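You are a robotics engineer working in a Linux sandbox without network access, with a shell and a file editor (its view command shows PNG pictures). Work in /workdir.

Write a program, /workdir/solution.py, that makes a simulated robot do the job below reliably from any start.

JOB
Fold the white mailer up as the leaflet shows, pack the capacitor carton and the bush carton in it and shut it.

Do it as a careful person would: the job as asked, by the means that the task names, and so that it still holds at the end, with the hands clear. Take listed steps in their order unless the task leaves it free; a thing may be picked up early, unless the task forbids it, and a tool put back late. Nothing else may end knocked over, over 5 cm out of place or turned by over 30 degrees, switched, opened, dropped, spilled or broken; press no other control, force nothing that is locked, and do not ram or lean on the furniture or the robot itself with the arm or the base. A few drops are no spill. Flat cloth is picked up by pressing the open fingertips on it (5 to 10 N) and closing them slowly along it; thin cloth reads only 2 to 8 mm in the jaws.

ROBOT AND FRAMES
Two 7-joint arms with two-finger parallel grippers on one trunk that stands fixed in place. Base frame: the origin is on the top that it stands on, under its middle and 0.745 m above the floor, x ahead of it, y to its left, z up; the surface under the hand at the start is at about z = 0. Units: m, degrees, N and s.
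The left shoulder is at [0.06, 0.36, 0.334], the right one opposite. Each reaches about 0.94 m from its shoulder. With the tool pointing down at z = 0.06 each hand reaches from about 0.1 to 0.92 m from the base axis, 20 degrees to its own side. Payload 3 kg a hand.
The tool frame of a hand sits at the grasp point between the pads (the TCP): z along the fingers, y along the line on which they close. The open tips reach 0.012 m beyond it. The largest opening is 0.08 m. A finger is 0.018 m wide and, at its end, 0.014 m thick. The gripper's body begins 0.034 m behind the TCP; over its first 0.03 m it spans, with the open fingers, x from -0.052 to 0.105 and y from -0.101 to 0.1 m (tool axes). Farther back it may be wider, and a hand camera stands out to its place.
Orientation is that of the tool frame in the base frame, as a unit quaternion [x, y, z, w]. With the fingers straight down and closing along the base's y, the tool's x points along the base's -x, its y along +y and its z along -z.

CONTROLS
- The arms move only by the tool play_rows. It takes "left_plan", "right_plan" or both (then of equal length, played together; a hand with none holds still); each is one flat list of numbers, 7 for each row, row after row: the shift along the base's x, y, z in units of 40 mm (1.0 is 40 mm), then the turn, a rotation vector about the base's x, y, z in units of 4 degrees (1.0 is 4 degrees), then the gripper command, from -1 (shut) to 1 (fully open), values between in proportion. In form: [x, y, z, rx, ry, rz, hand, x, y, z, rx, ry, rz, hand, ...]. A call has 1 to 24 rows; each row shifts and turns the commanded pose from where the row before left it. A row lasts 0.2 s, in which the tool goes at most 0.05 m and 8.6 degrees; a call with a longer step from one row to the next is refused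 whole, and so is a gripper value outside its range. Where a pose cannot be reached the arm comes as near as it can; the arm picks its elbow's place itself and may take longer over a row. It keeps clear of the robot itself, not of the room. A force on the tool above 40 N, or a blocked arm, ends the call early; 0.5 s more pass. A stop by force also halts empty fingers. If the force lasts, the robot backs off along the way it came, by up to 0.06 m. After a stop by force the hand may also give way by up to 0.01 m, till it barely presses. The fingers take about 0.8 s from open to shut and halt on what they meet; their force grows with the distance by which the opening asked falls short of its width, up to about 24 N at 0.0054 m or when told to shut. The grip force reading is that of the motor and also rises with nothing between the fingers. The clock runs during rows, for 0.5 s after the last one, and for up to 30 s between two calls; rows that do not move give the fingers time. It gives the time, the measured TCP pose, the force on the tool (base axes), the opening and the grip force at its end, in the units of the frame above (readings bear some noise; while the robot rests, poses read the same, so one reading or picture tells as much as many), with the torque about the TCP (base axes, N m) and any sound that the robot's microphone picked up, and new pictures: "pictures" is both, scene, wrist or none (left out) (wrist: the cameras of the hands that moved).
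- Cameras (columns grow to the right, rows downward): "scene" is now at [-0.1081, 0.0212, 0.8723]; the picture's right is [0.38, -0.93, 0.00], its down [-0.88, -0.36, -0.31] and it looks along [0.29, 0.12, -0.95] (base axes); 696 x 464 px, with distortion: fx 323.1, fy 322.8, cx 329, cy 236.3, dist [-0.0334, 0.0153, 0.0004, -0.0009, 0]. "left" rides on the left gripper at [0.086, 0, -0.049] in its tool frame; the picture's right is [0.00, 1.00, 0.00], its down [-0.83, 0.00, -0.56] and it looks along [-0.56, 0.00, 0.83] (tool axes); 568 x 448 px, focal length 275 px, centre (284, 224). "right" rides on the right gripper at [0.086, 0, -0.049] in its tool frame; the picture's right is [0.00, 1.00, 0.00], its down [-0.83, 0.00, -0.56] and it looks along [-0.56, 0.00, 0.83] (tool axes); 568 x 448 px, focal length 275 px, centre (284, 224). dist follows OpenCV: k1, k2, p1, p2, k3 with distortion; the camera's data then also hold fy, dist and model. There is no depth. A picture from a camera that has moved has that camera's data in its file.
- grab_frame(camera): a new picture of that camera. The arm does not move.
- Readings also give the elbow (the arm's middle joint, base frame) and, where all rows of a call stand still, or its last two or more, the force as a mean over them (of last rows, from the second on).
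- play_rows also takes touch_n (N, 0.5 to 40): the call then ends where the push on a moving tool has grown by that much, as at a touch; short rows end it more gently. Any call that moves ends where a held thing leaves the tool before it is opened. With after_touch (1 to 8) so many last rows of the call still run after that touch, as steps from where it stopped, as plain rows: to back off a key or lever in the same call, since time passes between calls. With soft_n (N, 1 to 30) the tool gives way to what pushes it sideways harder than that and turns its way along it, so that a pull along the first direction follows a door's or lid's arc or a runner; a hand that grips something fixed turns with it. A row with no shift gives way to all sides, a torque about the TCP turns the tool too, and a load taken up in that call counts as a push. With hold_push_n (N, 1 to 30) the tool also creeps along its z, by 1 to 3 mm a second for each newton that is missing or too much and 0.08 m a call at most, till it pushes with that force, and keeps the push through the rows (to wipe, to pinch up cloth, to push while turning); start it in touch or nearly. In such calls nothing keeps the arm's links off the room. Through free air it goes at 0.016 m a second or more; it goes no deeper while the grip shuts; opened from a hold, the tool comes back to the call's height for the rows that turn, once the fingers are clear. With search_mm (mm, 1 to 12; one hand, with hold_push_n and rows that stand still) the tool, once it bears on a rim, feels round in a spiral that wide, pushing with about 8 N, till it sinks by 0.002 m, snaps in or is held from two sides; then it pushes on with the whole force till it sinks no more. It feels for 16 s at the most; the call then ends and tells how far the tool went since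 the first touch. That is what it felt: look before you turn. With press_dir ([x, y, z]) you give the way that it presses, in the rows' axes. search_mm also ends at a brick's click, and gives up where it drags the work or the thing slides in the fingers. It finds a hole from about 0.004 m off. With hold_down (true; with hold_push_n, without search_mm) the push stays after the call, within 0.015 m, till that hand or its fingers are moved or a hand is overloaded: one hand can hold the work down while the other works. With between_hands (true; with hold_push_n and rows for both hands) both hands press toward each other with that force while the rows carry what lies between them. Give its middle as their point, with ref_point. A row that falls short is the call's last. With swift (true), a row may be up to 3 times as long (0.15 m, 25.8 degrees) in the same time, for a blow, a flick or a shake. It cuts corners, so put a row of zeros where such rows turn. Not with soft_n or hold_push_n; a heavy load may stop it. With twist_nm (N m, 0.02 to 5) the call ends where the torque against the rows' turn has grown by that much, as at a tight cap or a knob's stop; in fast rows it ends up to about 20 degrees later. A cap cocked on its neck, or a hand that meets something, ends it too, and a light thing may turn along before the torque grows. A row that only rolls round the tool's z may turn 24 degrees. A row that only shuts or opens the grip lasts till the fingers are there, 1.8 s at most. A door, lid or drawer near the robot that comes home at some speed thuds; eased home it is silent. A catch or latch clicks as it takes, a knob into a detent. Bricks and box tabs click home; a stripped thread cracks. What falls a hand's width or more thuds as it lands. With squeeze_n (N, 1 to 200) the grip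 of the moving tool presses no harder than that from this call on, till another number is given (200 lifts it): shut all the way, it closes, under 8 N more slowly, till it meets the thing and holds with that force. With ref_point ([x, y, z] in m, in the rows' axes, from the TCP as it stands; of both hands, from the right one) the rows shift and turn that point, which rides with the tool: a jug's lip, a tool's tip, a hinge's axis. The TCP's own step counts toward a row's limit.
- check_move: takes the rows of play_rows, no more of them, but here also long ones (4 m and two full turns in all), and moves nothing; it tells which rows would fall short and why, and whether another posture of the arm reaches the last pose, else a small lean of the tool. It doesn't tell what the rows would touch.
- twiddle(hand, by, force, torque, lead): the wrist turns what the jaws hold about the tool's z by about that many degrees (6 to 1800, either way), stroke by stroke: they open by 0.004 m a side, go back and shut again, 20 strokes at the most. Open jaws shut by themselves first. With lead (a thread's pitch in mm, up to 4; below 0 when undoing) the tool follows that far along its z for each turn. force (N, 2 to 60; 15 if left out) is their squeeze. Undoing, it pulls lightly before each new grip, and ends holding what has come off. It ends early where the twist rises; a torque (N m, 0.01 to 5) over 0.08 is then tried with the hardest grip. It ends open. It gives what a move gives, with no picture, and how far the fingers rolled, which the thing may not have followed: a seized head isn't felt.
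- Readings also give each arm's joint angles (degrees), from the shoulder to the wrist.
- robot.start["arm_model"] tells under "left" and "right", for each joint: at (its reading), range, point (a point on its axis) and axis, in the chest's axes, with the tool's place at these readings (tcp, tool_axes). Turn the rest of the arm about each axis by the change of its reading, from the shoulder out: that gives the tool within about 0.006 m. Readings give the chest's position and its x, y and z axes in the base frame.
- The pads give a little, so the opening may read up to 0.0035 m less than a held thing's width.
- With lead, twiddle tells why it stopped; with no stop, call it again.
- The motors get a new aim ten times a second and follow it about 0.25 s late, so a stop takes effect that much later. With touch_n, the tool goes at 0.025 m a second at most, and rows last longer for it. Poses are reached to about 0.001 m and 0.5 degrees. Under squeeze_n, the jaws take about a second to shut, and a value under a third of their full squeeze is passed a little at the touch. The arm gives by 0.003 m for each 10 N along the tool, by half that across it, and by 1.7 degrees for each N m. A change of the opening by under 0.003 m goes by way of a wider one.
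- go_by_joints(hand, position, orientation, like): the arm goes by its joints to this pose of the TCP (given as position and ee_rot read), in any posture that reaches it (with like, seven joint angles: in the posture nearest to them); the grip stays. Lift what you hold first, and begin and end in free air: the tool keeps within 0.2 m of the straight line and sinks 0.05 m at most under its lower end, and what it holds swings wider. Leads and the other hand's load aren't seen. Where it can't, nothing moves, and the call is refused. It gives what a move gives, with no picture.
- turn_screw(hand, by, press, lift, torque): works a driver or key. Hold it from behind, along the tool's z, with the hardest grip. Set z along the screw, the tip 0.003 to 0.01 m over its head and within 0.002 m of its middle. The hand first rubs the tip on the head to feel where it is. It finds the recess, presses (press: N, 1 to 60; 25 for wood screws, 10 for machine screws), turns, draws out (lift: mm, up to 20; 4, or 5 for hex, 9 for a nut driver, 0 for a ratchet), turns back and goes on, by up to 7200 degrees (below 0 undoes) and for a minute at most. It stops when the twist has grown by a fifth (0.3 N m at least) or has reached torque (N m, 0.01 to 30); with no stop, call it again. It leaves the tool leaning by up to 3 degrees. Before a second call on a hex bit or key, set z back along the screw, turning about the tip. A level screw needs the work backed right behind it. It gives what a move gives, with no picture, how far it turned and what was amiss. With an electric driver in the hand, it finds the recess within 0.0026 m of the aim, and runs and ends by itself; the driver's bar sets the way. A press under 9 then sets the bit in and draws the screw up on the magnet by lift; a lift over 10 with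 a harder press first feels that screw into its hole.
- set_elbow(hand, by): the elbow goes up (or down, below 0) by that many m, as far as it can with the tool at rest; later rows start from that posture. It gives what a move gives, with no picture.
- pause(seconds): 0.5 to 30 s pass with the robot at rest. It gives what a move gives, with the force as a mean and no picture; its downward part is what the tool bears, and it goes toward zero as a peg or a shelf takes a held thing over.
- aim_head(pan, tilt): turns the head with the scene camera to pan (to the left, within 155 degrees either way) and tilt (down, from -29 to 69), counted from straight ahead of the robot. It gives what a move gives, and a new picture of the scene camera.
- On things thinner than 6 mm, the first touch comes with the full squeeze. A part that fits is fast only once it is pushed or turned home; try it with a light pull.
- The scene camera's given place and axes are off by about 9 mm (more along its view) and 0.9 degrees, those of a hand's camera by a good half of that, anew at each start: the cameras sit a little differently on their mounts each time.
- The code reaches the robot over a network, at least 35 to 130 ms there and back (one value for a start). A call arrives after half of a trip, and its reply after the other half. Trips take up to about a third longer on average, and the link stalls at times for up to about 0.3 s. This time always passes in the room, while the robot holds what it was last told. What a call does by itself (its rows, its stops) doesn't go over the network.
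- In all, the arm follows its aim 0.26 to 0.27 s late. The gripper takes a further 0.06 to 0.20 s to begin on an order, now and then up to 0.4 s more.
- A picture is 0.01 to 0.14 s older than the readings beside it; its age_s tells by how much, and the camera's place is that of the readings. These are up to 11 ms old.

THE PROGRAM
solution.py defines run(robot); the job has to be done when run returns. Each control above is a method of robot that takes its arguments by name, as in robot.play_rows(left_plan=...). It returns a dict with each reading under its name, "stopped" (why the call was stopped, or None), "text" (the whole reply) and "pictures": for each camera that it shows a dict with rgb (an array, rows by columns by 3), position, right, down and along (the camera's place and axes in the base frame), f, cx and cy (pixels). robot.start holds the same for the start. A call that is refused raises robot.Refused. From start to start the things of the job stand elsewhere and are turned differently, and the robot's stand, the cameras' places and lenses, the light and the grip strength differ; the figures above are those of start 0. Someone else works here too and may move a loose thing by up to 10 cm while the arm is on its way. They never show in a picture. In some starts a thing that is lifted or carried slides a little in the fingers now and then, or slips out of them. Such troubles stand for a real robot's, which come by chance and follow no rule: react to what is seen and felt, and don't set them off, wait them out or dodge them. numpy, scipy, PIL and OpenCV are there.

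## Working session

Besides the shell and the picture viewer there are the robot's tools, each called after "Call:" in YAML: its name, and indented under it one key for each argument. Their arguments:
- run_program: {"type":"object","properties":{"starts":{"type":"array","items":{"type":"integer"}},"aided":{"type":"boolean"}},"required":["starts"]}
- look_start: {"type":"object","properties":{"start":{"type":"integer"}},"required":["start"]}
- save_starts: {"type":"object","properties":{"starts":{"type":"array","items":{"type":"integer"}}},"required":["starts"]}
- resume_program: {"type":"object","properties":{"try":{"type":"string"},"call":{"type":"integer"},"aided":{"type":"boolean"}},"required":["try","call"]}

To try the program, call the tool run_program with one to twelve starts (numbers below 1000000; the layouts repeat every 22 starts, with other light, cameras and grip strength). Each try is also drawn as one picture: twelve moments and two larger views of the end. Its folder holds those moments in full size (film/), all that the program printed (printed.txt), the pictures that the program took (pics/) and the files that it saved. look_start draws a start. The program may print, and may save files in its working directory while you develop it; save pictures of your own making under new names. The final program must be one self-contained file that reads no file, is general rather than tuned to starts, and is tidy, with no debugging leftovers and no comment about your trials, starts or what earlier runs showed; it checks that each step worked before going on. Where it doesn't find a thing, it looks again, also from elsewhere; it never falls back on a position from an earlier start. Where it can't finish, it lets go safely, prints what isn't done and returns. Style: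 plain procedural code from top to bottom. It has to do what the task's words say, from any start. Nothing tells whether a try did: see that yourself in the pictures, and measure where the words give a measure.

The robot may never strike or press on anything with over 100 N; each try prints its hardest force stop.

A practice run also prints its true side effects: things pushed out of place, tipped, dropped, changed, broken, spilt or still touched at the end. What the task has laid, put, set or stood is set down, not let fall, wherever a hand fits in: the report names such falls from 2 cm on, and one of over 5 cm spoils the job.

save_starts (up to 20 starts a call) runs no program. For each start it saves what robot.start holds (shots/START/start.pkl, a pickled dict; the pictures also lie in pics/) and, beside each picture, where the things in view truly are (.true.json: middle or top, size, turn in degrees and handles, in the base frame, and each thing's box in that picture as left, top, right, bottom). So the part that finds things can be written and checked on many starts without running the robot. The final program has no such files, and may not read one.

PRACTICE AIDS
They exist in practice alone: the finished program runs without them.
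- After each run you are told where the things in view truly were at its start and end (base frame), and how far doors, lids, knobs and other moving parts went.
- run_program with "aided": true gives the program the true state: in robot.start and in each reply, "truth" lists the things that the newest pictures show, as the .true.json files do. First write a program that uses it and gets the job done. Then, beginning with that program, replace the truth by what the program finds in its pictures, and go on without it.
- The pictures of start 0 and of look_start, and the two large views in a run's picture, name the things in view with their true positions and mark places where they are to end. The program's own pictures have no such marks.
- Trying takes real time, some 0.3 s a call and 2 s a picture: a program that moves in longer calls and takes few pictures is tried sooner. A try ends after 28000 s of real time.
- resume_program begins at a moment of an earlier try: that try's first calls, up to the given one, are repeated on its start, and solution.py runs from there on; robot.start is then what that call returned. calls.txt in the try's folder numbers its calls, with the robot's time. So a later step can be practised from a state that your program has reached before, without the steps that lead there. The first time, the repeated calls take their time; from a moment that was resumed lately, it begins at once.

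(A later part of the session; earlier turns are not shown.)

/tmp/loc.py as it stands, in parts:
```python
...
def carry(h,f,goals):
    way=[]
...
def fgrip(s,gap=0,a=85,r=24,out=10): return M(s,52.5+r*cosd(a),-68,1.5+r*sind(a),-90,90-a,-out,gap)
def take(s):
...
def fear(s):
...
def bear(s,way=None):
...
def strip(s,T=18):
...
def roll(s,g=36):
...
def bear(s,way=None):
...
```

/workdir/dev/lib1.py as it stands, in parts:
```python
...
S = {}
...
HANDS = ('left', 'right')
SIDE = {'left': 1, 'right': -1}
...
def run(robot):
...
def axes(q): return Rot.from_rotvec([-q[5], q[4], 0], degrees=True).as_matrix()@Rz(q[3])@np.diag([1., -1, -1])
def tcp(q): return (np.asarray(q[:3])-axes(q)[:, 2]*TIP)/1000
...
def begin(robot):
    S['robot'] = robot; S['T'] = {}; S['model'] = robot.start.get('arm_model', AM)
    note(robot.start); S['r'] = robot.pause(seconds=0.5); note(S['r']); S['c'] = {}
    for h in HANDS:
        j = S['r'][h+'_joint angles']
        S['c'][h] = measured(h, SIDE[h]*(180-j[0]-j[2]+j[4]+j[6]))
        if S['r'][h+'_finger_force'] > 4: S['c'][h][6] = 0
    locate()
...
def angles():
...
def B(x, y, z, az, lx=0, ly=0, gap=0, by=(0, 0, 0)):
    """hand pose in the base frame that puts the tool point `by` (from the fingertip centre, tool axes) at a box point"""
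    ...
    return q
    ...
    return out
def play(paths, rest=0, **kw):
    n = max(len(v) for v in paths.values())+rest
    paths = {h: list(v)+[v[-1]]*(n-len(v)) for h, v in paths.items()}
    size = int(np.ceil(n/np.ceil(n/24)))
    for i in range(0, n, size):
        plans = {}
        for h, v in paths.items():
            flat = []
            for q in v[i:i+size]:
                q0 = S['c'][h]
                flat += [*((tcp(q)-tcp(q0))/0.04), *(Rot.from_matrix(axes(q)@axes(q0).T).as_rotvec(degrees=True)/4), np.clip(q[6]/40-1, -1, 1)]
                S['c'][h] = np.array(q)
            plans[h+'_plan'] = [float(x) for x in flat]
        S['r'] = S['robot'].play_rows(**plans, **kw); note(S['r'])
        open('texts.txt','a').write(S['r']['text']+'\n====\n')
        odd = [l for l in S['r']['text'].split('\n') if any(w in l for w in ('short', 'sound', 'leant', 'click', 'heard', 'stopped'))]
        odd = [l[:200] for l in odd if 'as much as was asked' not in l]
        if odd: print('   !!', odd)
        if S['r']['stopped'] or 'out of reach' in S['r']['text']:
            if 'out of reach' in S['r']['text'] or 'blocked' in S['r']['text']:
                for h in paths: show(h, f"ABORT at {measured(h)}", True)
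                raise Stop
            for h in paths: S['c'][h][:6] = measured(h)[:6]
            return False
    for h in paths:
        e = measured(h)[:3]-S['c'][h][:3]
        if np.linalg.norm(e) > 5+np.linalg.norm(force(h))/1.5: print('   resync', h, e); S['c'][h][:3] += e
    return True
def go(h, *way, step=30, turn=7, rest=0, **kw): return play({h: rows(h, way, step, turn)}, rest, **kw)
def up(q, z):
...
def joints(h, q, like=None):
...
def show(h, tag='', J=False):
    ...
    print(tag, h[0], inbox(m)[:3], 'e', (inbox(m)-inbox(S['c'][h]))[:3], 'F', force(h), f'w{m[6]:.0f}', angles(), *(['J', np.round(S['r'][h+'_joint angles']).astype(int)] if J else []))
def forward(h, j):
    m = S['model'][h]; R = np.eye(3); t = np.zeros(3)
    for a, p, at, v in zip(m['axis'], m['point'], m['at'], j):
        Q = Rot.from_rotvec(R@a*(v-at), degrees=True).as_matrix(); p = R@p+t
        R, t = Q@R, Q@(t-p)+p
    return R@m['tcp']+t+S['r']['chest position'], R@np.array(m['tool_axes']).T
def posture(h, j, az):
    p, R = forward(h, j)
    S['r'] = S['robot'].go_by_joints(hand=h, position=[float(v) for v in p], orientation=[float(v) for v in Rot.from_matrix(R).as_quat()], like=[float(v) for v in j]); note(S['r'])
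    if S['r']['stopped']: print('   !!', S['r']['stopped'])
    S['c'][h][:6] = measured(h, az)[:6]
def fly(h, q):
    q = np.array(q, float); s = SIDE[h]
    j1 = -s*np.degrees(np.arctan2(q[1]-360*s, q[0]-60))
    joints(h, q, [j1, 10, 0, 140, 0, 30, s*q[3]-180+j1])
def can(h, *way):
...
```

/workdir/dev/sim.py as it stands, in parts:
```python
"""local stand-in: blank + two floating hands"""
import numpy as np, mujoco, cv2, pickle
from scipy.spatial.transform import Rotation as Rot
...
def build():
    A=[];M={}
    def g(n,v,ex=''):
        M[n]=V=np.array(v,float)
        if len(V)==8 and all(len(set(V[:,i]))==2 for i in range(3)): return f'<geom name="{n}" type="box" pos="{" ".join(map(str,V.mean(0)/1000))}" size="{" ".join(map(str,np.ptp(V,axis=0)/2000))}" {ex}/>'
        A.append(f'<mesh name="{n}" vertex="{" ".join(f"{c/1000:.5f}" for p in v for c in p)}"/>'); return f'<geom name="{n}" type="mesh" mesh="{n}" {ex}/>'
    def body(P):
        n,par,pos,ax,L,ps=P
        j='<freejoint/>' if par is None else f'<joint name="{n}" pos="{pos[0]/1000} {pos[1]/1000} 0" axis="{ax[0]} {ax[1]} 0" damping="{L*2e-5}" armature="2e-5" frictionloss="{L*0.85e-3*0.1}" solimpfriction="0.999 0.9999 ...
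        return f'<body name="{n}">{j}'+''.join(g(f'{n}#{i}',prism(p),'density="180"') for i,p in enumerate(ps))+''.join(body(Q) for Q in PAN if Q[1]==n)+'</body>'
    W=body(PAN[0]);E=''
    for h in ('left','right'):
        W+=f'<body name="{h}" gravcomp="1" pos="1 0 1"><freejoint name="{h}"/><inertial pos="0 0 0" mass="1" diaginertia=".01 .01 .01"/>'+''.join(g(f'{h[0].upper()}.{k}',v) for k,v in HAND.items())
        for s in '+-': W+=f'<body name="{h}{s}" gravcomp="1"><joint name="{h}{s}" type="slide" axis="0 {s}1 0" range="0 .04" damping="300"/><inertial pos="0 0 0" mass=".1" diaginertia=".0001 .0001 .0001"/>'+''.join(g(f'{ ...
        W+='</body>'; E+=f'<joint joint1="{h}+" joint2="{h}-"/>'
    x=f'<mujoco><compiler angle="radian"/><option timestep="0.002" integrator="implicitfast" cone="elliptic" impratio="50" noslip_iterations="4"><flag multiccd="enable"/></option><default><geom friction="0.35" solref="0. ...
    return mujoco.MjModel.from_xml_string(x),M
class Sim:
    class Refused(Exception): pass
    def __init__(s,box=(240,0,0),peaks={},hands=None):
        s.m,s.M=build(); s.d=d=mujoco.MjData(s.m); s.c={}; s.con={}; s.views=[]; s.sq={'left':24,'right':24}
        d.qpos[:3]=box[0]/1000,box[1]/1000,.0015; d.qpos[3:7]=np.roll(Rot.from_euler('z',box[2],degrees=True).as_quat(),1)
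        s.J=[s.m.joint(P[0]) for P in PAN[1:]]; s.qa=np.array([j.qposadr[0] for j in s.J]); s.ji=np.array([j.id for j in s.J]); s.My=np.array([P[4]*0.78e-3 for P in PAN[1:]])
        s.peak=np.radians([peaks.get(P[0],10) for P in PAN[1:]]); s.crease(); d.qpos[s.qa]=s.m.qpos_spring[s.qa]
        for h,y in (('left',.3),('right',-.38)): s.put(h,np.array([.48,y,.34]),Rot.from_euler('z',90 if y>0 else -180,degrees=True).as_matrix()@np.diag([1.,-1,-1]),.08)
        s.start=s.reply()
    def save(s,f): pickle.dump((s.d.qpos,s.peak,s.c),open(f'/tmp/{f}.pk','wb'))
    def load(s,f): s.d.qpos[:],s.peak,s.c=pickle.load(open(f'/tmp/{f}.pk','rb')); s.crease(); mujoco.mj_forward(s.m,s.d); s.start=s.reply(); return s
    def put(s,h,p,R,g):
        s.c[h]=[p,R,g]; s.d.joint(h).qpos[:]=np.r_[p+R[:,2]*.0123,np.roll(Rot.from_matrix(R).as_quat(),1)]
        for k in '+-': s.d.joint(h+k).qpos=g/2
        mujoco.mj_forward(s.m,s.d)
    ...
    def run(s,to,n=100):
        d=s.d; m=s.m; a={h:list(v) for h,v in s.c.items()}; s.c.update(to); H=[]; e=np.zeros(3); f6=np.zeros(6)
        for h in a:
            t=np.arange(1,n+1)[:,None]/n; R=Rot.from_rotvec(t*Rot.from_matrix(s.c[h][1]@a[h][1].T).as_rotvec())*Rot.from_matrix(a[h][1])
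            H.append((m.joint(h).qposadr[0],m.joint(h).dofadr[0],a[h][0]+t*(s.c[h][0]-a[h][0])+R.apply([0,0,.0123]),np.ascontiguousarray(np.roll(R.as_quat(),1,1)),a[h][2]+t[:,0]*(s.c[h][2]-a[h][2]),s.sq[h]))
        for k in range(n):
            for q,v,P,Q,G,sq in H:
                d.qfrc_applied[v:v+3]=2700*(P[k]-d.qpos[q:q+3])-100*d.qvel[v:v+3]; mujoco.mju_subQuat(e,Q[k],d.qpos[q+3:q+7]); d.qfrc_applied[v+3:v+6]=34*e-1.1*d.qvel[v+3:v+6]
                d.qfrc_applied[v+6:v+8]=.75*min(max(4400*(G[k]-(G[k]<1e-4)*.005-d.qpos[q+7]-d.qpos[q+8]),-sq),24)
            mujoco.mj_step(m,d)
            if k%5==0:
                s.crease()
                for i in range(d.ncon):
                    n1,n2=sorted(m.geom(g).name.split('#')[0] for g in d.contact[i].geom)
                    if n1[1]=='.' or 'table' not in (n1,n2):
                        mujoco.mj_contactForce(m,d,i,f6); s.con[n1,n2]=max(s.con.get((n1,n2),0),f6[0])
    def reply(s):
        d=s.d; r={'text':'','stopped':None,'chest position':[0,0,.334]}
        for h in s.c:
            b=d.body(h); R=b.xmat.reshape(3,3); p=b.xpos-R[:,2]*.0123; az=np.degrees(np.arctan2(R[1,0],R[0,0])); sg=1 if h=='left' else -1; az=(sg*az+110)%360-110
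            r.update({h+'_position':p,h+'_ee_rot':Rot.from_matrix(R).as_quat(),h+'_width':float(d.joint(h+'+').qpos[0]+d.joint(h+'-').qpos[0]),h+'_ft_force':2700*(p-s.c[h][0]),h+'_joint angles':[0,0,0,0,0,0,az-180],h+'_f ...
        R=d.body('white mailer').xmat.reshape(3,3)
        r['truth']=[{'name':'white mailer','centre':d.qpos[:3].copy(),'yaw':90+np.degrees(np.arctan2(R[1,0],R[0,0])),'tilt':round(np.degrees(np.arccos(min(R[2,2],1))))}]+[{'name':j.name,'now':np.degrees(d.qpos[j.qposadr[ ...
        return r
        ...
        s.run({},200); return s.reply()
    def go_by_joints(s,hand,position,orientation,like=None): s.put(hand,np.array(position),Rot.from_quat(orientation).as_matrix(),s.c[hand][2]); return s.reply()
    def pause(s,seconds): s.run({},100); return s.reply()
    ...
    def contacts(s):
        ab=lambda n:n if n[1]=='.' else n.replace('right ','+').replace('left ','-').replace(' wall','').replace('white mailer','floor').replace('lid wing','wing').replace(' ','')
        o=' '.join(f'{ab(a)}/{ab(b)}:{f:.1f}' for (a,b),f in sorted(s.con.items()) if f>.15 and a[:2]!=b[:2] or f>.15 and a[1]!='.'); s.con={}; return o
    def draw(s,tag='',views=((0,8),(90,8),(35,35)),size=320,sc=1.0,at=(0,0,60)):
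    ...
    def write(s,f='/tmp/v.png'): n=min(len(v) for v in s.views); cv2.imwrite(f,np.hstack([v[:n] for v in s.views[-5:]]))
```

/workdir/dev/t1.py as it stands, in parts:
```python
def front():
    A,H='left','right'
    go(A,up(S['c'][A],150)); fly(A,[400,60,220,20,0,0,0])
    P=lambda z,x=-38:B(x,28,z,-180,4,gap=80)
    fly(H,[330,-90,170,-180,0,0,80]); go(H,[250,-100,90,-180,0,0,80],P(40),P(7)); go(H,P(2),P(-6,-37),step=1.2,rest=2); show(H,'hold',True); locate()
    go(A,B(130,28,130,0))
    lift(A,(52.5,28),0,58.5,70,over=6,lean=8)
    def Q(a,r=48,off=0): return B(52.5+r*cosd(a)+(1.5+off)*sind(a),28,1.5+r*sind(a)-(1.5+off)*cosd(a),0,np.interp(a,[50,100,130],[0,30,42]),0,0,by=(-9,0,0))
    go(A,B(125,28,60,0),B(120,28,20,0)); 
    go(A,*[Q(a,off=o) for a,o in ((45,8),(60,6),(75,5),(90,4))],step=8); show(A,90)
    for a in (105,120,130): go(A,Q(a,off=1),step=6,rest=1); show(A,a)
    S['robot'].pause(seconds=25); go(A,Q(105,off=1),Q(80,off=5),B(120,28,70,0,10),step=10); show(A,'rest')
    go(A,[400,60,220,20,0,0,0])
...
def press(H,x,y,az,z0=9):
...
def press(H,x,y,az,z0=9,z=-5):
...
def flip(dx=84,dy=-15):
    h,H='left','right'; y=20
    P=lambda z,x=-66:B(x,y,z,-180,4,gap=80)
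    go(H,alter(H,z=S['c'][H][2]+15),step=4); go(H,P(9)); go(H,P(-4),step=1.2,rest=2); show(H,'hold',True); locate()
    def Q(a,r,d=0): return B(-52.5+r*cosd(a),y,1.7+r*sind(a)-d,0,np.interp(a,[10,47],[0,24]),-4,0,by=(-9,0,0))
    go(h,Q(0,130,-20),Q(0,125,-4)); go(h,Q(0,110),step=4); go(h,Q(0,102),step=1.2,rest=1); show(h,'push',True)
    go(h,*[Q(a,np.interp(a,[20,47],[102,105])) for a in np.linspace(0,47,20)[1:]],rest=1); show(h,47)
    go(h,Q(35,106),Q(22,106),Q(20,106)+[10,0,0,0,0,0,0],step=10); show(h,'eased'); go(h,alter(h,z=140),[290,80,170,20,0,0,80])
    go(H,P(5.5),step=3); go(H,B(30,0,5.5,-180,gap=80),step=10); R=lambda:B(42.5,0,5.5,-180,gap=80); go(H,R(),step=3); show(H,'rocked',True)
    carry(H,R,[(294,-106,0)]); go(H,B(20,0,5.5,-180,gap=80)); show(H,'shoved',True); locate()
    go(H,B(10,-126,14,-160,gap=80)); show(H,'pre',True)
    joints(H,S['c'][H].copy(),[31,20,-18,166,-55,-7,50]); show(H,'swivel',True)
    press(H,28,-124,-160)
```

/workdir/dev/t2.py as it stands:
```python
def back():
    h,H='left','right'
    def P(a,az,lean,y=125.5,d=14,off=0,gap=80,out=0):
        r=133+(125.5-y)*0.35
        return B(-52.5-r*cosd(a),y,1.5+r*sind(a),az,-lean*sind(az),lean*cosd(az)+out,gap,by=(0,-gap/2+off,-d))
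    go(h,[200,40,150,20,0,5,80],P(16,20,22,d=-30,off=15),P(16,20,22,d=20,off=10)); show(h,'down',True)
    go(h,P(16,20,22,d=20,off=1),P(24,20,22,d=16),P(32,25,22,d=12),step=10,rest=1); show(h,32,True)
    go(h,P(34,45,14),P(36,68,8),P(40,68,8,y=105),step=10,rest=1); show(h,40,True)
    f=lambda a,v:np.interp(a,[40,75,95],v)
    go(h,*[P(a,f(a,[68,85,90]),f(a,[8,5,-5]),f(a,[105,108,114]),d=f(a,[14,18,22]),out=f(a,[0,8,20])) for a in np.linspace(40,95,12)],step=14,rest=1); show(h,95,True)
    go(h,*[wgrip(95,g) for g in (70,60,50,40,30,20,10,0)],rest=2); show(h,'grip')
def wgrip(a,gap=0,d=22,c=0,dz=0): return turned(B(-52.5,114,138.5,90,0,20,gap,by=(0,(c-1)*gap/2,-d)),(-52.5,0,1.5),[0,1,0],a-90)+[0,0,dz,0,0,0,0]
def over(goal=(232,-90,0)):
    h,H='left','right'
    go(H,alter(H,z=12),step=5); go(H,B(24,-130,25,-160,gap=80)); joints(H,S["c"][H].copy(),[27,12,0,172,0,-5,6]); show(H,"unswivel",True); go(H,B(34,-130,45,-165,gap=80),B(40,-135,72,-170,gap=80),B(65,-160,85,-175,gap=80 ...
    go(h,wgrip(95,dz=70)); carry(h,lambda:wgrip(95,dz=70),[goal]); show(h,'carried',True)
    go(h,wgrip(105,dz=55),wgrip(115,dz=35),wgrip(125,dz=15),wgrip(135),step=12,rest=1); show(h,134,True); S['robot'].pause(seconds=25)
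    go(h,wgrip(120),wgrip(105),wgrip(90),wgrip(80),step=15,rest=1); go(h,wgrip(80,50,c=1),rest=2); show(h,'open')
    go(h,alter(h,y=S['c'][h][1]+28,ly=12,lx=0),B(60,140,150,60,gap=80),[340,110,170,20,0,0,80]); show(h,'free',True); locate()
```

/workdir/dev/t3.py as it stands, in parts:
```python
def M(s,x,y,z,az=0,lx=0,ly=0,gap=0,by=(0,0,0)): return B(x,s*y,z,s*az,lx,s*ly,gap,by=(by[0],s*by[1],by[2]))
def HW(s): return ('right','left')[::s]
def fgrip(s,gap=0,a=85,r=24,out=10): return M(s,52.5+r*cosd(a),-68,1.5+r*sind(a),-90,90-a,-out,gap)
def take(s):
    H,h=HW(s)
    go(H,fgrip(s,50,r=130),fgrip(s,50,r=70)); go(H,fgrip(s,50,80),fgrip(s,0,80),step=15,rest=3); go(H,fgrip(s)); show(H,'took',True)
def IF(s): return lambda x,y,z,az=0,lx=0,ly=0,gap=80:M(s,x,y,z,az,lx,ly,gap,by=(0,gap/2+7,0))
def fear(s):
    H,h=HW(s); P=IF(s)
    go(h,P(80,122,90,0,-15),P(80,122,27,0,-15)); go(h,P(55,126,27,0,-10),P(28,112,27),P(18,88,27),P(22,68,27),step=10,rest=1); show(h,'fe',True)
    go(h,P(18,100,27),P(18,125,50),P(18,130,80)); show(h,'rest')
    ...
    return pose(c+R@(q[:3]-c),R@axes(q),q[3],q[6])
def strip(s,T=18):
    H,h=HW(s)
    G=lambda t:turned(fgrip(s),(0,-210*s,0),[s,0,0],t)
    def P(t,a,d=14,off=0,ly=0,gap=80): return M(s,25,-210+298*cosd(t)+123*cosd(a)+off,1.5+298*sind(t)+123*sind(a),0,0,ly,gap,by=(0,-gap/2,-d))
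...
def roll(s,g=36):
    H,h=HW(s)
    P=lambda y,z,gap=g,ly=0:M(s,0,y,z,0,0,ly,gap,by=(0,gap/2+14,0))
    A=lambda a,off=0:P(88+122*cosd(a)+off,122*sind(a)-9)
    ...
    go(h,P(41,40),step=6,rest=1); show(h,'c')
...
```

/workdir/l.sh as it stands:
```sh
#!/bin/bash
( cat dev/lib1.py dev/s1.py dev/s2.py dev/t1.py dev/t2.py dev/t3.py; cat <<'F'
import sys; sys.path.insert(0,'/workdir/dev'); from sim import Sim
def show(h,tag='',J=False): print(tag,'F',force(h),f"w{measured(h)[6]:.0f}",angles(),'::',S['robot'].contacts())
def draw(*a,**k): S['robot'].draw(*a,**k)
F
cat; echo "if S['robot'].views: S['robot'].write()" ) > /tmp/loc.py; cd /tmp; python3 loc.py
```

```bash
cd /workdir
python3 - <<'E'
s=open('dev/sim.py').read()
s=s.replace("import numpy as np, mujoco, cv2, pickle","import numpy as np, mujoco, cv2, pickle, kin")
s=s.replace("        W+='</body>'; E+=","""        W+=f'</body><body name="{h}5" mocap="true" pos="1 1 2"><geom name="{h[0].upper()}.bulge" size=".052" contype="2" conaffinity="0"/>'
        W+='</body>'; E+=""").replace("'density=\"180\"'","'density=\"180\" conaffinity=\"3\"'")
s=s.replace("s.sq={'left':24,'right':24}","s.sq={'left':24,'right':24}; s.j={'left':[0,0,0,130,0,50,-90],'right':[0,0,0,130,0,50,0]}; s.warn={}")
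s=s.replace("pickle.dump((s.d.qpos,s.peak,s.c)","pickle.dump((s.d.qpos,s.peak,s.c,s.j)").replace("s.d.qpos[:],s.peak,s.c=","s.d.qpos[:],s.peak,s.c,s.j=")
s=s.replace("    def put(s,h,p,R,g):\n","""    def arm(s,h,p,R):
        s.j[h],e,P=kin.ik(h,p,R,s.j[h]); j=s.j[h]; W=lambda k,v:s.warn.__setitem__(k,max(v,s.warn.get(k,0))); t=h[0].upper()
        if e>1e-3: W(t+'-SHORT',e*1000)
        if j[3]>172.5: W(t+'j4',j[3])
        if j[5]<-27: W(t+'j6-',-j[5])
        if abs(j[4])>75: W(t+'j5',abs(j[4]))
        if P[3][0]<0: W(t+'elbowback',-P[3][0]*1000)
        s.d.mocap_pos[int(h=='right')]=P[4]+kin.fk(h,np.radians(j))[3][5]*(.08 if h=='right' else -.08)
    def gaps(s):
        G={t:[s.m.geom(f'{t}.{k}').id for k in ('body','block','cam','wrist','bulge','fin+','fin-')] for t in 'LR'}
        d,a,b=min((mujoco.mj_geomDistance(s.m,s.d,a,b,.04,None),a,b) for a in G['L'] for b in G['R'])
        if 0!=d<min(.03,s.warn.get('gap',(1,))[0]): s.warn['gap']=(d,s.m.geom(a).name+s.m.geom(b).name)
    def put(s,h,p,R,g):
        s.arm(h,p,R)
""")
s=s.replace("        for h in a:\n            t=","        m0=d.mocap_pos.copy()\n        for h in to: s.arm(h,*to[h][:2])\n        m1=d.mocap_pos.copy(); s.gaps()\n        for h in a:\n            t=")
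s=s.replace("            mujoco.mj_step(m,d)","            d.mocap_pos[:]=m0+(m1-m0)*(k+1)/n; mujoco.mj_step(m,d)")
s=s.replace("[0,0,0,0,0,0,az-180]","s.j[h]").replace("like=None): s.put(","like=None): s.j[hand]=like or s.j[hand]; s.put(")
s=s.replace("s.con={}; return o","s.con={}; o+=''.join(f' !{k}'+(f'{v[0]*1000:.0f}{v[1]}' if k=='gap' else f':{v:.0f}') for k,v in s.warn.items()); s.warn={}; return o")
s=s.replace("if f>.15 and a[:2]!=b[:2] or f>.15 and a[1]!='.')","if f>.15 and (a[:2]!=b[:2] or a[1]!='.') and not re.search(s.hide,ab(a)+'/'+ab(b)))").replace("import numpy","import re, numpy",1).replace("    class Refused(Exception): pass","    class Refused(Exception): pass\n    hide='tip./(front$|floor|-outer|-inner)|ear/.outer'")
open('dev/sim.py','w').write(s)
s=open('l.sh').read()
s=s.replace("""angles(),'::'""","""angles(),*([np.round(S['r'][h+'_joint angles']).astype(int).tolist()] if J else []),'::'""")
open('l.sh','w').write(s)
s=open('dev/t2.py').read()
s=s.replace("go(h,[200,40,150,20,0,5,80],P(16,20,22,d=-30,off=15),P(16,20,22,d=20,off=10))","fly(h,[230,10,150,25,0,0,80]); go(h,P(14,25,17,d=-30,off=15),P(14,25,17,d=18,off=10))").replace("P(16,20,22,d=20,off=1),P(24,20,22,d=16),P(32,25,22,d=12)","P(14,25,17,d=18,off=1),P(23,25,19,d=15),P(32,25,20,d=12)")
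open('dev/t2.py','w').write(s)
E
./l.sh <<'E'
begin(Sim((292,-108,0),{'front wall':145,'back wall':38}))
fly('right',B(28,-126,100,-160,gap=80)); joints('right',B(10,-126,14,-160,gap=80),[31,20,-18,166,-55,-7,50]); press('right',28,-124,-160); back(); over(); S['robot'].save('over')
fly('right',[350,-170,150,-100,0,0,80]); show('right','fly',True)
take(1); carry('right',lambda:fgrip(1),[(245,-85,0)]); bear(1); fear(1); strip(1); roll(1)
E
```

```text
hold F [ 0.3 -0.1 22.3] w80 F=76 B=13 |+ |- @[ 292.  -108.     1.5] 0 tilt 0 [55, 27, -38, 167, -53, -21, 52] ::  !R-SHORT:24 !Rj4:174
down F [-0.  0. -0.] w80 F=75 B=13 |+ |- @[ 292.  -108.     1.5] 0 tilt 0 [59, 20, 10, 147, -126, 6, 39] ::  !Lj5:126
32 F [-0.4  0.7 -0.5] w80 F=75 B=27 lid=3 |+ w=4 |- o=1 @[ 292.  -108.     2.9] 0 tilt 1 [62, 11, 4, 150, -118, 1, 28] :: L.tip-/+wing:2.8 !Lj5:123
40 F [-1.4  1.1 -0.1] w80 F=75 B=36 lid=6 |+ w=6 |- o=1 @[ 292.  -108.     2.4] -0 tilt 1 [61, 5, 9, 159, -31, 13, -11] :: L.tip-/+wing:3.0 !Lj5:106
95 F [-1.1 -0.1  0.5] w80 F=75 B=91 lid=7 |+ w=5 |- @[ 292.  -108.     1.5] -0 tilt 0 [59, 3, 1, 154, 61, 16, -88] :: L.tip-/+wing:1.8
grip F [-1.7 -0.6  1.2] w-0 F=76 B=94 lid=1 |+ |- @[ 292.1 -108.     1.5] -0 tilt 0 :: L.tip+/+wing:16.0 L.tip-/+wing:19.9
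unswivel F [0. 0. 0.] w80 F=78 B=85 lid=9 |+ w=1 |- @[ 302.4 -104.8    1.5] 0 tilt 0 [25, 9, 0, 174, 0, -3, 6] :: L.tip+/+wing:17.6 L.tip-/+wing:19.1 R.body/lid:1.3 !Rj4:174
away F [-0.  0. -0.] w80 F=78 B=85 lid=10 tuck=2 |+ w=1 |- @[ 303.7 -102.6    1.5] 1 tilt 0 [17, -13, -7, 168, -4, 26, 13] :: L.block/tuckflap:9.5 L.tip+/+wing:16.1 L.tip-/+wing:17.7 !Rj4:174
carried F [-0.1  0.2  0.1] w-0 F=76 B=58 lid=3 tuck=-1 |+ w=-2 |- o=1 @[222.5 -80.1  33.3] -1 tilt 35 [62, -23, 10, 169, 44, 21, -57] :: L.block/tuckflap:10.8 L.tip+/+wing:18.6 L.tip-/+wing:19.8
134 F [0.4 0.6 3.9] w-0 F=77 B=133 lid=2 |+ be=-2 w=2 |- be=-2 @[237.8 -90.5   1.5] 4 tilt 0 [54, 16, -12, 142, 58, 61, -86] :: L.block/tuckflap:8.7 L.tip+/+wing:18.6 L.tip-/+wing:21.7 -backear/floor:8.0 +backear/floor:8.0
open F [0. 0. 0.] w50 F=76 B=73 lid=1 |+ |- @[233.9 -87.1   1.5] 0 tilt 0 :: L.tip+/+wing:20.2 L.tip-/+wing:20.0 -backear/floor:6.5 +backear/floor:6.5 !Lj5:152
free F [ 0. -0. -0.] w80 F=76 B=73 lid=1 |+ |- @[233.9 -87.1   1.5] 0 tilt 0 [-10, 99, 164, 50, 125, -33, -209] ::  !Lj5:164 !Lj6-:33 !L-SHORT:1113
fly F [0. 0. 0.] w80 F=76 B=73 lid=1 |+ |- @[233.9 -87.1   1.5] 0 tilt 0 [33, -15, 0, 165, 0, 30, -47] :: 
took F [ 0.1 -0.2  0.5] w3 F=85 B=70 lid=1 |+ |- @[233.  -88.4   1.5] 1 tilt 0 [63, 12, -12, 162, 82, 13, -120] ::  !Rj5:82
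behind F [-0.  0.  0.] w80 F=85 B=65 |+ |- @[244.  -86.1   1.5] 1 tilt 0 [10, 35, 55, 142, 130, -9, -194] ::  !Rj5:79 !L-SHORT:969 !Lj6-:33 !Lj5:144 !gap-32L.bulgeR.bulge
be F [0.2 1.3 0.3] w24 F=85 B=73 |+ be=121 |- @[243.8 -87.1   1.5] 1 tilt 0 [-4, 90, 85, 117, 108, -33, -209] :: L.tip-/+backear:2.0 !Lj5:129 !gap-59L.bulgeR.bulge !Lj6-:33 !L-SHORT:311
rest F [-0. -0. -0.] w80 F=85 B=70 |+ be=68 |- @[244.1 -86.3   1.5] 1 tilt 0 :: L.tip-/+backear:1.4 !L-SHORT:1033 !Lj6-:33 !Lj5:142 !gap-13L.wristR.bulge
fe F [-0.8  1.   0.5] w80 F=85 B=69 |+ fe=138 be=68 |- @[244.7 -86.4   1.5] 0 tilt 0 [1, 99, 137, 105, 132, -33, -209] :: L.fin+/+frontear:2.9 !L-SHORT:1201 !Lj6-:33 !Lj5:139 !gap-2L.wristR.bulge
rest F [ 0. -0. -0.] w80 F=85 B=69 |+ fe=78 be=68 |- @[244.8 -85.9   1.5] 0 tilt 0 :: L.fin+/+frontear:1.8 !L-SHORT:851 !Lj6-:33 !Lj5:137 !gap17L.wristR.bulge
rolled F [ 0.   0.2 -0.1] w3 F=80 B=68 |+ fe=78 be=68 |- o=2 t=2 i=2 @[244.8 -95.2  60.5] -1 tilt 18 [54, 0, -18, 167, 89, 25, -140] ::  !L-SHORT:1164 !Lj6-:33 !Lj5:145 !Rj5:89
by F [0. 0. 0.] w80 F=79 B=68 |+ fe=78 be=68 |- o=2 t=2 i=2 @[244.8 -95.2  59.7] -1 tilt 18 [4, 99, 164, 94, 144, -33, -209] ::  !L-SHORT:1105 !Lj6-:33 !Lj5:144
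35 F [-0.1  0.7 -0.3] w80 F=80 B=68 |+ fe=78 be=68 o=13 t=6 i=5 |- o=2 t=2 i=2 @[244.5 -95.7  60.5] -1 tilt 18 :: L.tip-/+inner:1.8 !L-SHORT:1072 !Lj6-:33 !Lj5:145
60 F [0.1 1.  0.3] w80 F=85 B=66 |+ fe=84 be=71 o=53 t=7 i=6 |- t=1 i=1 @[243.7 -87.2   1.5] 1 tilt 0 [15, 99, 164, 44, 121, -33, -209] :: L.tip-/+inner:1.3 !L-SHORT:1118 !Lj6-:33 !Lj5:128 !Rj5:89 !gap4L.bodyR.bulge
86 F [0.3 1.  0.1] w36 F=85 B=66 |+ fe=88 be=85 o=79 t=7 i=7 |- t=1 i=1 @[243.7 -87.1   1.5] 1 tilt 0 [19, 99, 164, 41, 115, -33, -209] :: L.tip-/+inner:1.5 !L-SHORT:1110 !Lj6-:33 !Lj5:120 !gap-20L.wristR.bulge
rest F [ 0. -0. -0.] w36 F=85 B=66 |+ fe=79 be=69 o=36 |- t=1 i=1 @[244.1 -86.6   1.5] 1 tilt 0 :: L.tip-/+inner:1.0 !L-SHORT:1170 !Lj6-:33 !Lj5:140 !gap-20L.wristR.bulge
90 F [0.2 0.9 0.1] w36 F=85 B=65 |+ fe=89 be=87 o=85 t=6 i=5 |- t=1 i=1 @[244.  -86.7   1.6] 1 tilt 0 :: L.tip+/+inner:1.0 !L-SHORT:1157 !Lj6-:33 !Lj5:154 !gap-9L.bodyR.bulge
a F [0.  1.2 2. ] w36 F=85 B=65 |+ fe=90 be=90 o=90 t=33 i=9 |- t=1 i=1 @[244.1 -86.7   1.5] 1 tilt 0 :: L.tip+/+inner:2.2 +backear/+walltop:0.4 !L-SHORT:1126 !Lj6-:33 !Lj5:129 !gap-10L.bodyR.bulge
b F [0.  0.9 3.7] w36 F=85 B=65 |+ fe=90 be=90 o=90 t=72 i=25 |- t=1 i=1 @[244.1 -86.7   1.5] 1 tilt 0 [16, 99, 164, 53, 127, -33, -209] :: L.tip+/+inner:2.5 +backear/+walltop:16.8 !L-SHORT:1132 !Lj6-:33 !Lj5:127 !gap-17L.wristR.bulge
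c F [ 0.  -0.3  2.6] w36 F=85 B=65 |+ fe=89 be=88 o=87 t=79 i=53 |- t=1 i=1 @[244.1 -86.8   1.5] 1 tilt 0 :: L.tip+/+inner:3.6 L.tip-/+outer:1.9 +backear/+inner:4.2 +backear/+walltop:17.3 !L-SHORT:1137 !Lj6-:33 !Lj5:137 !gap-18L.wristR.bulge
d F [ 0.1 -1.2  1.3] w36 F=85 B=65 |+ fe=90 be=89 o=88 t=79 i=71 |- t=1 i=1 @[244.2 -86.3   1.5] 1 tilt 0 :: L.tip+/+inner:2.6 L.tip-/+outer:0.7 +backear/+inner:4.2 +backear/+walltop:4.2 !L-SHORT:1046 !Lj6-:33 !Lj5:144 !gap-19L.wristR.bulge
pinch F [-0.2  0.  -0.4] w8 F=85 B=65 |+ fe=90 be=90 o=89 t=77 i=104 |- t=1 i=1 @[244.8 -86.    1.7] 0 tilt 0 :: L.tip+/+inner:11.6 L.tip-/+outer:8.2 +backear/+inner:5.5 +backear/+walltop:14.6 +frontear/+inner:6.5 !L-SHORT:872 !Lj6-:33 !Lj5:130 !gap-19L.wristR.bulge
```

```bash
cd /workdir && python3 - <<'E'
s=open('dev/sim.py').read()
s=s.replace('solimp="0.97 0.995 0.001"','solimp="0.99 0.9995 0.0005"')
s=s.replace("s.j[hand]=like or s.j[hand]; s.put(hand,np.array(position),Rot.from_quat(orientation).as_matrix(),s.c[hand][2]); return s.reply()","""
        s.j[hand]=like or s.j[hand]; p,R=np.array(position),Rot.from_quat(orientation).as_matrix()
        if np.linalg.norm(p-s.c[hand][0])<1e-4: s.run({hand:[p,R,s.c[hand][2]]}); s.warn['~'+hand[0]]=s.warn.get('~'+hand[0],0)+1
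        else: s.put(hand,p,R,s.c[hand][2])
        return s.reply()""")
open('dev/sim.py','w').write(s)
s=open('dev/lib1.py').read()
a=s.index("def forward(h, j):"); b=s.index("def posture(")
s=s[:a]+'''def chain(h, j):
    m = S['model'][h]; A = np.array(m['axis']); P = np.array(m['point']); R = np.eye(3); t = np.array(S['r']['chest position'], float)
    for i, Q in enumerate(Rot.from_rotvec(A*np.subtract(j, m['at'])[:, None], degrees=True).as_matrix()):
        p = P[i].copy(); P[i] = R@p+t; A[i] = R@A[i]; R = R@Q; t = P[i]-R@p
    return R@m['tcp']+t, R@np.array(m['tool_axes']).T, P, A
def forward(h, j): return chain(h, j)[:2]
def jacobian(p, P, A): return np.vstack([np.cross(A, p-P).T, .3*A.T])
def solve(h, q, j):
    j = np.array(j, float)
    for k in range(30):
        p, R, P, A = chain(h, j); e = np.r_[tcp(q)-p, .3*Rot.from_matrix(axes(q)@R.T).as_rotvec()]
        if np.linalg.norm(e) < 2e-4: break
        d = np.degrees(np.linalg.lstsq(jacobian(p, P, A), e, rcond=1e-3)[0]); j += d*min(1, 12/np.abs(d).max())
    return j
def strain(h, j):
    p, R, P, A = chain(h, j); out = (P[6]-P[0])*[1, 1, 0]; out /= np.linalg.norm(out); side = np.cross([0, 0, 1], out); up = P[3]-P[0]
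    swing = np.degrees(np.arctan2(-SIDE[h]*A[5]@out, A[5]@side))
    return np.array([swing-S['swing'][h], 3*np.degrees(np.arctan2(up@side, up[2])), .15*j[2], 12*max(j[3]-171, 0), 6*max(-25-j[5], 0)])
def easing(h, j):
    p, R, P, A = chain(h, j); n = np.linalg.svd(jacobian(p, P, A))[2][-1]; e = strain(h, j); g = strain(h, j+n)-e
    return -n*(e@g)/(g@g)
def eased(h, q, j, steps):
    for k in range(steps):
        d = easing(h, j); j = solve(h, q, j+d*min(.6, 5/(np.linalg.norm(d)+1e-9)))
    return j
def settle(h, slack=12):
    for k in range(4):
        j = np.array(S['r'][h+'_joint angles']); q = S['c'][h].copy(); to = eased(h, q, j, 8)
        if np.linalg.norm(to-j) < slack: break
        try: joints(h, q, to)
        except S['robot'].Refused as e: print('   settle refused', h, str(e)[:150]); break
def play(paths, rest=0, guard=True, **kw):
    n = max(len(v) for v in paths.values()); paths = {h: list(v)+[v[-1]]*(n-len(v)) for h, v in paths.items()}
    J = {h: S['r'][h+'_joint angles'] for h in paths}
    for i in range(n-1 if guard else 0):
        J = {h: solve(h, v[i], J[h]) for h, v in paths.items()}
        bad = [h for h in paths if np.linalg.norm(easing(h, J[h])) > 28 and np.linalg.norm(eased(h, paths[h][i], J[h], 6)-J[h]) > 22]
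        if bad:
            if not play0({h: v[:i+1] for h, v in paths.items()}, **kw): return False
            for h in bad: settle(h)
            return play({h: v[i+1:] for h, v in paths.items()}, rest, **kw)
    return play0(paths, rest, **kw)
'''+s[b:]
s=s.replace("def play(paths, rest=0, **kw):","def play0(paths, rest=0, **kw):").replace("S['T'] = {};","S['T'] = {}; S['swing'] = {h: -15 for h in HANDS};")
s=s.replace("    joints(h, q, [j1, 10, 0, 140, 0, 30, s*q[3]-180+j1])","    joints(h, q, eased(h, q, solve(h, q, [j1, 10, 0, 140, 0, 30, s*q[3]-180+j1]), 25))")
open('dev/lib1.py','w').write(s)
s=open('dev/t1.py').read()
s=s.replace("joints(H,S['c'][H].copy(),[31,20,-18,166,-55,-7,50])","S['swing'][H]=-50; settle(H)").replace("step=1.2,rest=2)","step=1.2,rest=2,guard=False)")
open('dev/t1.py','w').write(s)
s=open('dev/t2.py').read()
s=s.replace('joints(H,S["c"][H].copy(),[27,12,0,172,0,-5,6]); show(H,"unswivel",True)',"S['swing'][H]=-15; settle(H)")
open('dev/t2.py','w').write(s)
E
time ./l.sh <<'E' | sed 's/ @.*tilt [0-9]*//; s/ F \[[^]]*\]//'
begin(Sim((292,-108,0),{'front wall':145,'back wall':38})); S['swing']['right']=-50
fly('right',B(10,-126,14,-160,gap=80)); press('right',28,-124,-160); back(); over(); S['robot'].save('over')
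fly('right',[350,-170,150,-100,0,0,80]); show('right','fly',True)
take(1); carry('right',lambda:fgrip(1),[(245,-85,0)]); bear(1); fear(1); strip(1); roll(1)
E
```

```text
hold w80 F=76 B=13 |+ |- [57, 29, -41, 166, -58, -22, 57] :: 
down w80 F=75 B=13 |+ |- [102, 22, -19, 165, -2, -22, -67] ::  !~l:4
32 w80 F=75 B=28 lid=3 |+ w=5 |- [109, 11, -28, 168, 3, -17, -75] :: L.tip-/+wing:3.3
40 w80 F=75 B=36 lid=6 |+ w=6 |- [113, 6, -39, 160, -14, 11, -23] :: L.tip-/+wing:3.3 !~l:2
95 w80 F=76 B=91 lid=6 |+ w=3 |- [154, -14, -100, 159, 21, 6, -59] :: L.tip-/+wing:1.9 !~l:3
grip w-0 F=76 B=94 lid=1 |+ |- :: L.tip+/+wing:16.7 L.tip-/+wing:21.0
away w80 F=77 B=85 lid=10 |+ |- [24, -14, -15, 168, -8, 26, 16] :: L.block/tuckflap:12.3 L.tip+/+wing:21.8 L.tip-/+wing:20.9 R.body/lid:4.7 !~r:5 !Rj4:174
carried w-0 F=76 B=57 lid=2 |+ o=-1 w=-2 |- o=1 [92, -26, -30, 172, 3, 15, -29] :: L.block/tuckflap:11.2 L.tip+/+wing:21.1 L.tip-/+wing:23.6
134 w-0 F=76 B=130 lid=6 |+ be=-2 w=6 |- be=-2 [37, 16, 5, 142, 54, 58, -84] :: L.block/tuckflap:9.0 L.tip+/+wing:22.4 L.tip-/+wing:23.2 -backear/floor:22.3 +backear/floor:22.3 !~l:5
open w50 F=77 B=71 lid=1 tuck=-1 |+ w=1 |- :: L.block/tuckflap:11.7 L.tip+/+wing:21.7 L.tip-/+wing:23.7 -backear/floor:13.7 +backear/floor:13.7 !~l:10 !Lj4:174 !L-SHORT:22
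free w80 F=77 B=72 lid=1 |+ w=1 |- [53, -14, -12, 160, -5, 34, -114] :: L.tip-/+wing:0.5 !Lj4:174 !L-SHORT:8 !~l:3
fly w80 F=77 B=72 lid=1 |+ w=1 |- [39, -16, -7, 165, -4, 30, -44] :: 
took w3 F=85 B=67 lid=1 |+ w=1 |- [-13, 18, 50, 170, 30, -6, -73] ::  !Rj4:174 !~r:4
behind w80 F=85 B=65 |+ w=1 |- [46, 27, -4, 152, -80, -25, 3] ::  !~r:2 !~l:12 !Lj6-:27 !Lj5:80
be w24 F=85 B=71 |+ be=122 w=1 |- [57, 35, -8, 123, -130, -31, 15] :: L.tip-/+backear:1.7 !Lj5:130 !Lj6-:31 !gap7L.bodyR.block
rest w80 F=85 B=68 |+ be=69 w=1 |- :: L.tip-/+backear:1.5 !Lj6-:33 !Lj5:164 !gap7L.bodyR.block !L-SHORT:10
fe w80 F=85 B=66 |+ fe=138 be=69 w=1 |- [89, 38, -41, 128, -129, -32, 9] :: L.fin+/+frontear:3.3 !Lj6-:33 !Lj5:164 !~l:4
rest w80 F=85 B=66 |+ fe=78 be=69 w=1 |- :: L.fin+/+frontear:2.1 !Lj6-:31 !Lj5:139
rolled w3 F=80 B=66 |+ fe=78 be=69 w=1 |- o=2 t=2 i=2 [-64, 30, 66, 174, -36, -2, -55] ::  !L-SHORT:108 !Lj6-:33 !Lj5:164 !Rj4:174 !R-SHORT:2
by w80 F=80 B=66 |+ fe=78 be=69 w=1 |- o=2 t=2 i=2 [91, 17, -51, 140, -139, -30, 6] ::  !L-SHORT:71 !Lj6-:33 !Lj5:164
35 w80 F=80 B=66 |+ fe=78 be=69 o=11 t=7 i=6 w=1 |- o=2 t=2 i=2 :: L.tip-/+inner:2.6 !Lj6-:33 !Lj5:155 !L-SHORT:10
60 w80 F=85 B=65 |+ fe=84 be=71 o=54 t=7 i=6 w=1 |- t=1 i=1 [75, 25, -21, 123, -164, -33, 42] :: L.tip-/+inner:1.8 !L-SHORT:7 !Lj6-:33 !Lj5:164 !R-SHORT:1 !Rj4:174
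86 w36 F=85 B=64 |+ fe=88 be=85 o=80 t=7 i=6 w=1 |- t=1 i=1 [77, 27, -22, 117, -164, -33, 45] :: L.tip-/+inner:1.8 !L-SHORT:36 !Lj6-:33 !Lj5:164 !~l:4 !gap28L.bodyR.block
rest w36 F=85 B=64 |+ fe=79 be=69 o=36 w=1 |- t=1 i=1 :: L.tip-/+inner:1.1 !L-SHORT:24 !Lj6-:33 !Lj5:164 !gap28L.bodyR.block !~l:6
90 w36 F=85 B=64 |+ fe=89 be=87 o=85 t=6 i=5 w=1 |- t=1 i=1 :: L.tip+/+inner:1.0 !Lj6-:33 !Lj5:159 !~l:1 !L-SHORT:13
a w36 F=85 B=64 |+ fe=90 be=90 o=90 t=34 i=9 w=1 |- t=1 i=1 :: L.tip+/+inner:2.2 !L-SHORT:11 !Lj6-:33 !Lj5:164
b w36 F=85 B=64 |+ fe=90 be=91 o=90 t=69 i=29 w=1 |- t=1 i=1 [80, 32, -21, 119, -159, -33, 43] :: L.tip+/+inner:2.7 +backear/+walltop:12.4 !L-SHORT:11 !Lj6-:33 !Lj5:164 !~l:1 !gap21L.bodyR.block
c w36 F=85 B=64 |+ fe=90 be=89 o=87 t=78 i=54 w=1 |- t=1 i=1 :: L.tip+/+inner:3.6 L.tip-/+outer:2.2 +backear/+inner:4.6 +backear/+walltop:12.3 !Lj6-:32 !Lj5:159 !gap17L.bodyR.block
d w36 F=85 B=64 |+ fe=90 be=89 o=88 t=74 i=76 w=1 |- t=1 i=1 :: L.tip+/+inner:3.1 L.tip-/+outer:1.3 +backear/+inner:4.7 +backear/+walltop:4.9 !Lj6-:32 !Lj5:158 !gap14L.bodyR.block !~l:1
pinch w9 F=85 B=63 |+ fe=90 be=90 o=90 t=70 i=110 w=1 |- t=1 i=1 :: L.tip+/+inner:11.9 L.tip-/+outer:10.0 +backear/+inner:81.1 +backear/+walltop:189.7 +frontear/+inner:34.5 !Lj6-:31 !Lj5:144 !gap14L.bodyR.block
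real	0m39.142s
user	0m38.633s
sys	0m0.176s
```

```bash
cd /workdir && python3 - <<'E'
s=open('dev/lib1.py').read()
s=s.replace("3*np.degrees(np.arctan2(up@side, up[2])), .15*j[2], 12*max(j[3]-171, 0), 6*max(-25-j[5], 0)","1.3*np.degrees(np.arctan2(up@side, up[2])), .1*j[2], 12*max(j[3]-172, 0), 4*max(-29-j[5], 0)")
open('dev/lib1.py','w').write(s)
s=open('dev/t2.py').read()
s=s.replace("95","92").replace("wgrip(90),wgrip(80),step=15,rest=1); go(h,wgrip(80,50,c=1)","wgrip(94),step=15,rest=1); go(h,wgrip(94,80,c=1)").replace("+28,ly=12,lx=0","+32,ly=6,lx=0").replace("B(24,-130,25,-160","B(30,-128,20,-160").replace("goal=(232,-90,0)","goal=(238,-90,0)")
open('dev/t2.py','w').write(s)
s=open('dev/t3.py').read()
s=s.replace("a=85,r=24,out=10","a=89,r=24,out=8").replace("def strip(s,T=18)","def strip(s,T=14)").replace("P=lambda y,z,gap=g,ly=0:M(s,0,","P=lambda y,z,gap=g,ly=0:M(s,-12,")
s=s.replace("go(H,fgrip(s,50,r=130),fgrip(s,50,r=70))","go(H,fgrip(s,50,78,r=100),fgrip(s,50,78,r=70))")
open('dev/t3.py','w').write(s)
s=open('dev/sim.py').read()
s=s.replace('solimp="0.99 0.9995 0.0005"','solimp="0.97 0.995 0.001"').replace("hide='tip./(front$|floor|-outer|-inner)|ear/.outer'","hide='tip./(front$|floor|.outer|.inner|.wing)|ear/.(outer|walltop|inner)'")
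open('dev/sim.py','w').write(s)
E
cat > q.sh <<'E'
#!/bin/bash
/workdir/l.sh | sed 's/ @.*tilt [0-9]*//; s/ F \[[^]]*\]//; s/ [a-z]*=-\?[12] / /g; s/ [a-z]*=-\?[12] / /g; s/, / /g'
E
chmod +x q.sh
time ./q.sh <<'E'
begin(Sim((292,-108,0),{'front wall':145,'back wall':38})); S['swing']['right']=-50
fly('right',B(10,-126,14,-160,gap=80)); press('right',28,-124,-160); back(); over(); S['robot'].save('over')
fly('right',[360,-150,150,-100,0,0,80])
take(1); carry('right',lambda:fgrip(1),[(255,-65,0)]); bear(1); fear(1); strip(1); roll(1)
E
```

```text
hold w80 F=76 B=13 |+ |- [61 31 -45 164 -63 -24 62] :: 
down w80 F=75 B=13 |+ |- [115 25 -36 164 -23 -23 -48] ::  !~l:2
32 w80 F=75 B=27 lid=3 |+ w=4 |- [124 14 -48 167 -19 -17 -57] :: 
40 w80 F=76 B=36 lid=6 |+ w=6 |- [108 5 -34 160 -17 11 -22] ::  !~l:1
92 w80 F=76 B=88 lid=7 |+ w=4 |- [149 -18 -100 160 -2 5 -41] ::  !~l:4
grip w-0 F=76 B=91 |+ |- :: 
away w80 F=78 B=82 lid=10 |+ |- [42 -16 -37 167 -21 27 25] :: L.block/tuckflap:10.0 !~r:5 !Rj4:174
carried w-0 F=76 B=56 |+ |- [95 -27 -37 172 -17 14 -15] :: L.block/tuckflap:8.6
134 w-0 F=77 B=133 |+ |- [149 -44 -114 146 5 39 -50] :: L.block/tuckflap:9.8 -backear/floor:7.8 +backear/floor:7.8
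open w80 F=77 B=73 |+ |- :: -backear/floor:6.6 +backear/floor:6.6
free w80 F=77 B=73 |+ |- [71 -16 -31 160 -15 35 -108] ::  !~l:1
took w3 F=89 B=70 |+ |- [164 -16 -135 170 37 -8 -82] ::  !~r:2 !R-SHORT:103
behind w80 F=89 B=65 |+ |- [164 -34 -117 165 38 -13 -108] ::  !R-SHORT:160 !~r:4 !~l:3 !L-SHORT:83
be w24 F=89 B=72 |+ be=123 |- [164 -46 -124 148 -67 21 -71] :: L.tip-/+backear:2.0 !L-SHORT:97 !~l:12 !gap2L.bodyR.block
rest w80 F=89 B=69 |+ be=69 |- :: L.tip-/+backear:1.5 !gap-32L.bodyR.wrist !~l:16
fe w80 F=89 B=68 |+ fe=140 be=69 |- [164 -33 -124 151 -73 29 -74] :: L.fin+/+frontear:3.1 !gap26L.bodyR.block !~l:68 !Lj5:99
rest w80 F=89 B=68 |+ fe=79 be=69 |- :: L.fin+/+frontear:2.2 !~l:16
rolled w3 F=82 B=68 |+ fe=79 be=69 |- t=3 [139 -21 -120 173 -19 -10 -54] ::  !~l:2 !R-SHORT:160 !~r:12 !Rj4:173
by w80 F=82 B=67 |+ fe=79 be=69 |- t=3 [104 -4 -54 170 17 6 -147] :: 
35 w80 F=82 B=67 |+ fe=79 be=69 o=18 t=6 i=5 |- t=3 ::  !~l:3
60 w80 F=89 B=66 |+ fe=87 be=71 o=53 t=7 i=6 |- [52 1 3 159 0 20 -125] ::  !Rj4:173 !R-SHORT:160 !~l:4 !~r:8
86 w36 F=89 B=66 |+ fe=89 be=85 o=80 t=7 i=6 |- [-19 7 74 154 -16 25 -111] ::  !~l:4 !gap24L.bodyR.wrist
rest w36 F=89 B=66 |+ fe=84 be=69 o=36 |- ::  !gap23L.bodyR.wrist
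90 w36 F=89 B=65 |+ fe=89 be=87 o=85 t=6 i=5 |- ::  !~l:5 !Lj4:174 !L-SHORT:45 !Lj5:89
a w36 F=89 B=65 |+ fe=90 be=90 o=90 t=33 i=9 |- ::  !~l:1
b w36 F=89 B=65 |+ fe=90 be=90 o=90 t=72 i=25 |- [-99 -10 164 156 11 14 -126] ::  !~l:20 !gap24L.bodyR.block
c w36 F=89 B=65 |+ fe=90 be=88 o=87 t=79 i=53 |- ::  !gap20L.bodyR.block !~l:12
d w36 F=89 B=65 |+ fe=90 be=89 o=88 t=79 i=70 |- :: L.bulge/tuckflap:0.6 !gap19L.bodyR.block !~l:12
pinch w8 F=89 B=65 |+ fe=90 be=90 o=89 t=75 i=105 |- :: L.bulge/tuckflap:0.8 !gap-27L.bodyR.body !~l:32
real	1m2.378s
user	1m1.915s
sys	0m0.177s
```

```bash
cd /workdir && python3 - <<'E'
s=open('dev/lib1.py').read()
a=s.index("def strain("); b=s.index("def easing(")
s=s[:a]+"def strain(h, j): return np.array([j[4]-S['swing'][h], .7*j[2], 12*max(j[3]-172, 0), 4*max(-29-j[5], 0)])\n"+s[b:]
open('dev/lib1.py','w').write(s)
s=open('dev/t3.py').read()
s=s.replace("P(80,122,90,0,-15),P(80,122,27,0,-15)); go(h,P(55,126,27,0,-10)","P(72,124,80,15,-4),P(72,124,30,15,-4)); go(h,P(50,126,27,10,-2)")
open('dev/t3.py','w').write(s)
E
sed -i "s/S\['swing'\]\[H\]=-50/S['swing'][H]=-60/" dev/t1.py
time ./q.sh <<'E' | sed 's/ w[-0-9]* F=.*|- [^[:]*/ /'
begin(Sim((292,-108,0),{'front wall':145,'back wall':38})); S['swing']['right']=-60
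fly('right',B(10,-126,14,-160,gap=80)); press('right',28,-124,-160); back(); over(); S['robot'].save('over')
fly('right',[360,-150,150,-100,0,0,80])
take(1); carry('right',lambda:fgrip(1),[(255,-65,0)]); bear(1); fear(1); strip(1); roll(1)
E
```

```text
sed: -e expression #1, char 28: unterminated 's' command

real	0m30.868s
user	0m30.804s
sys	0m0.100s
```

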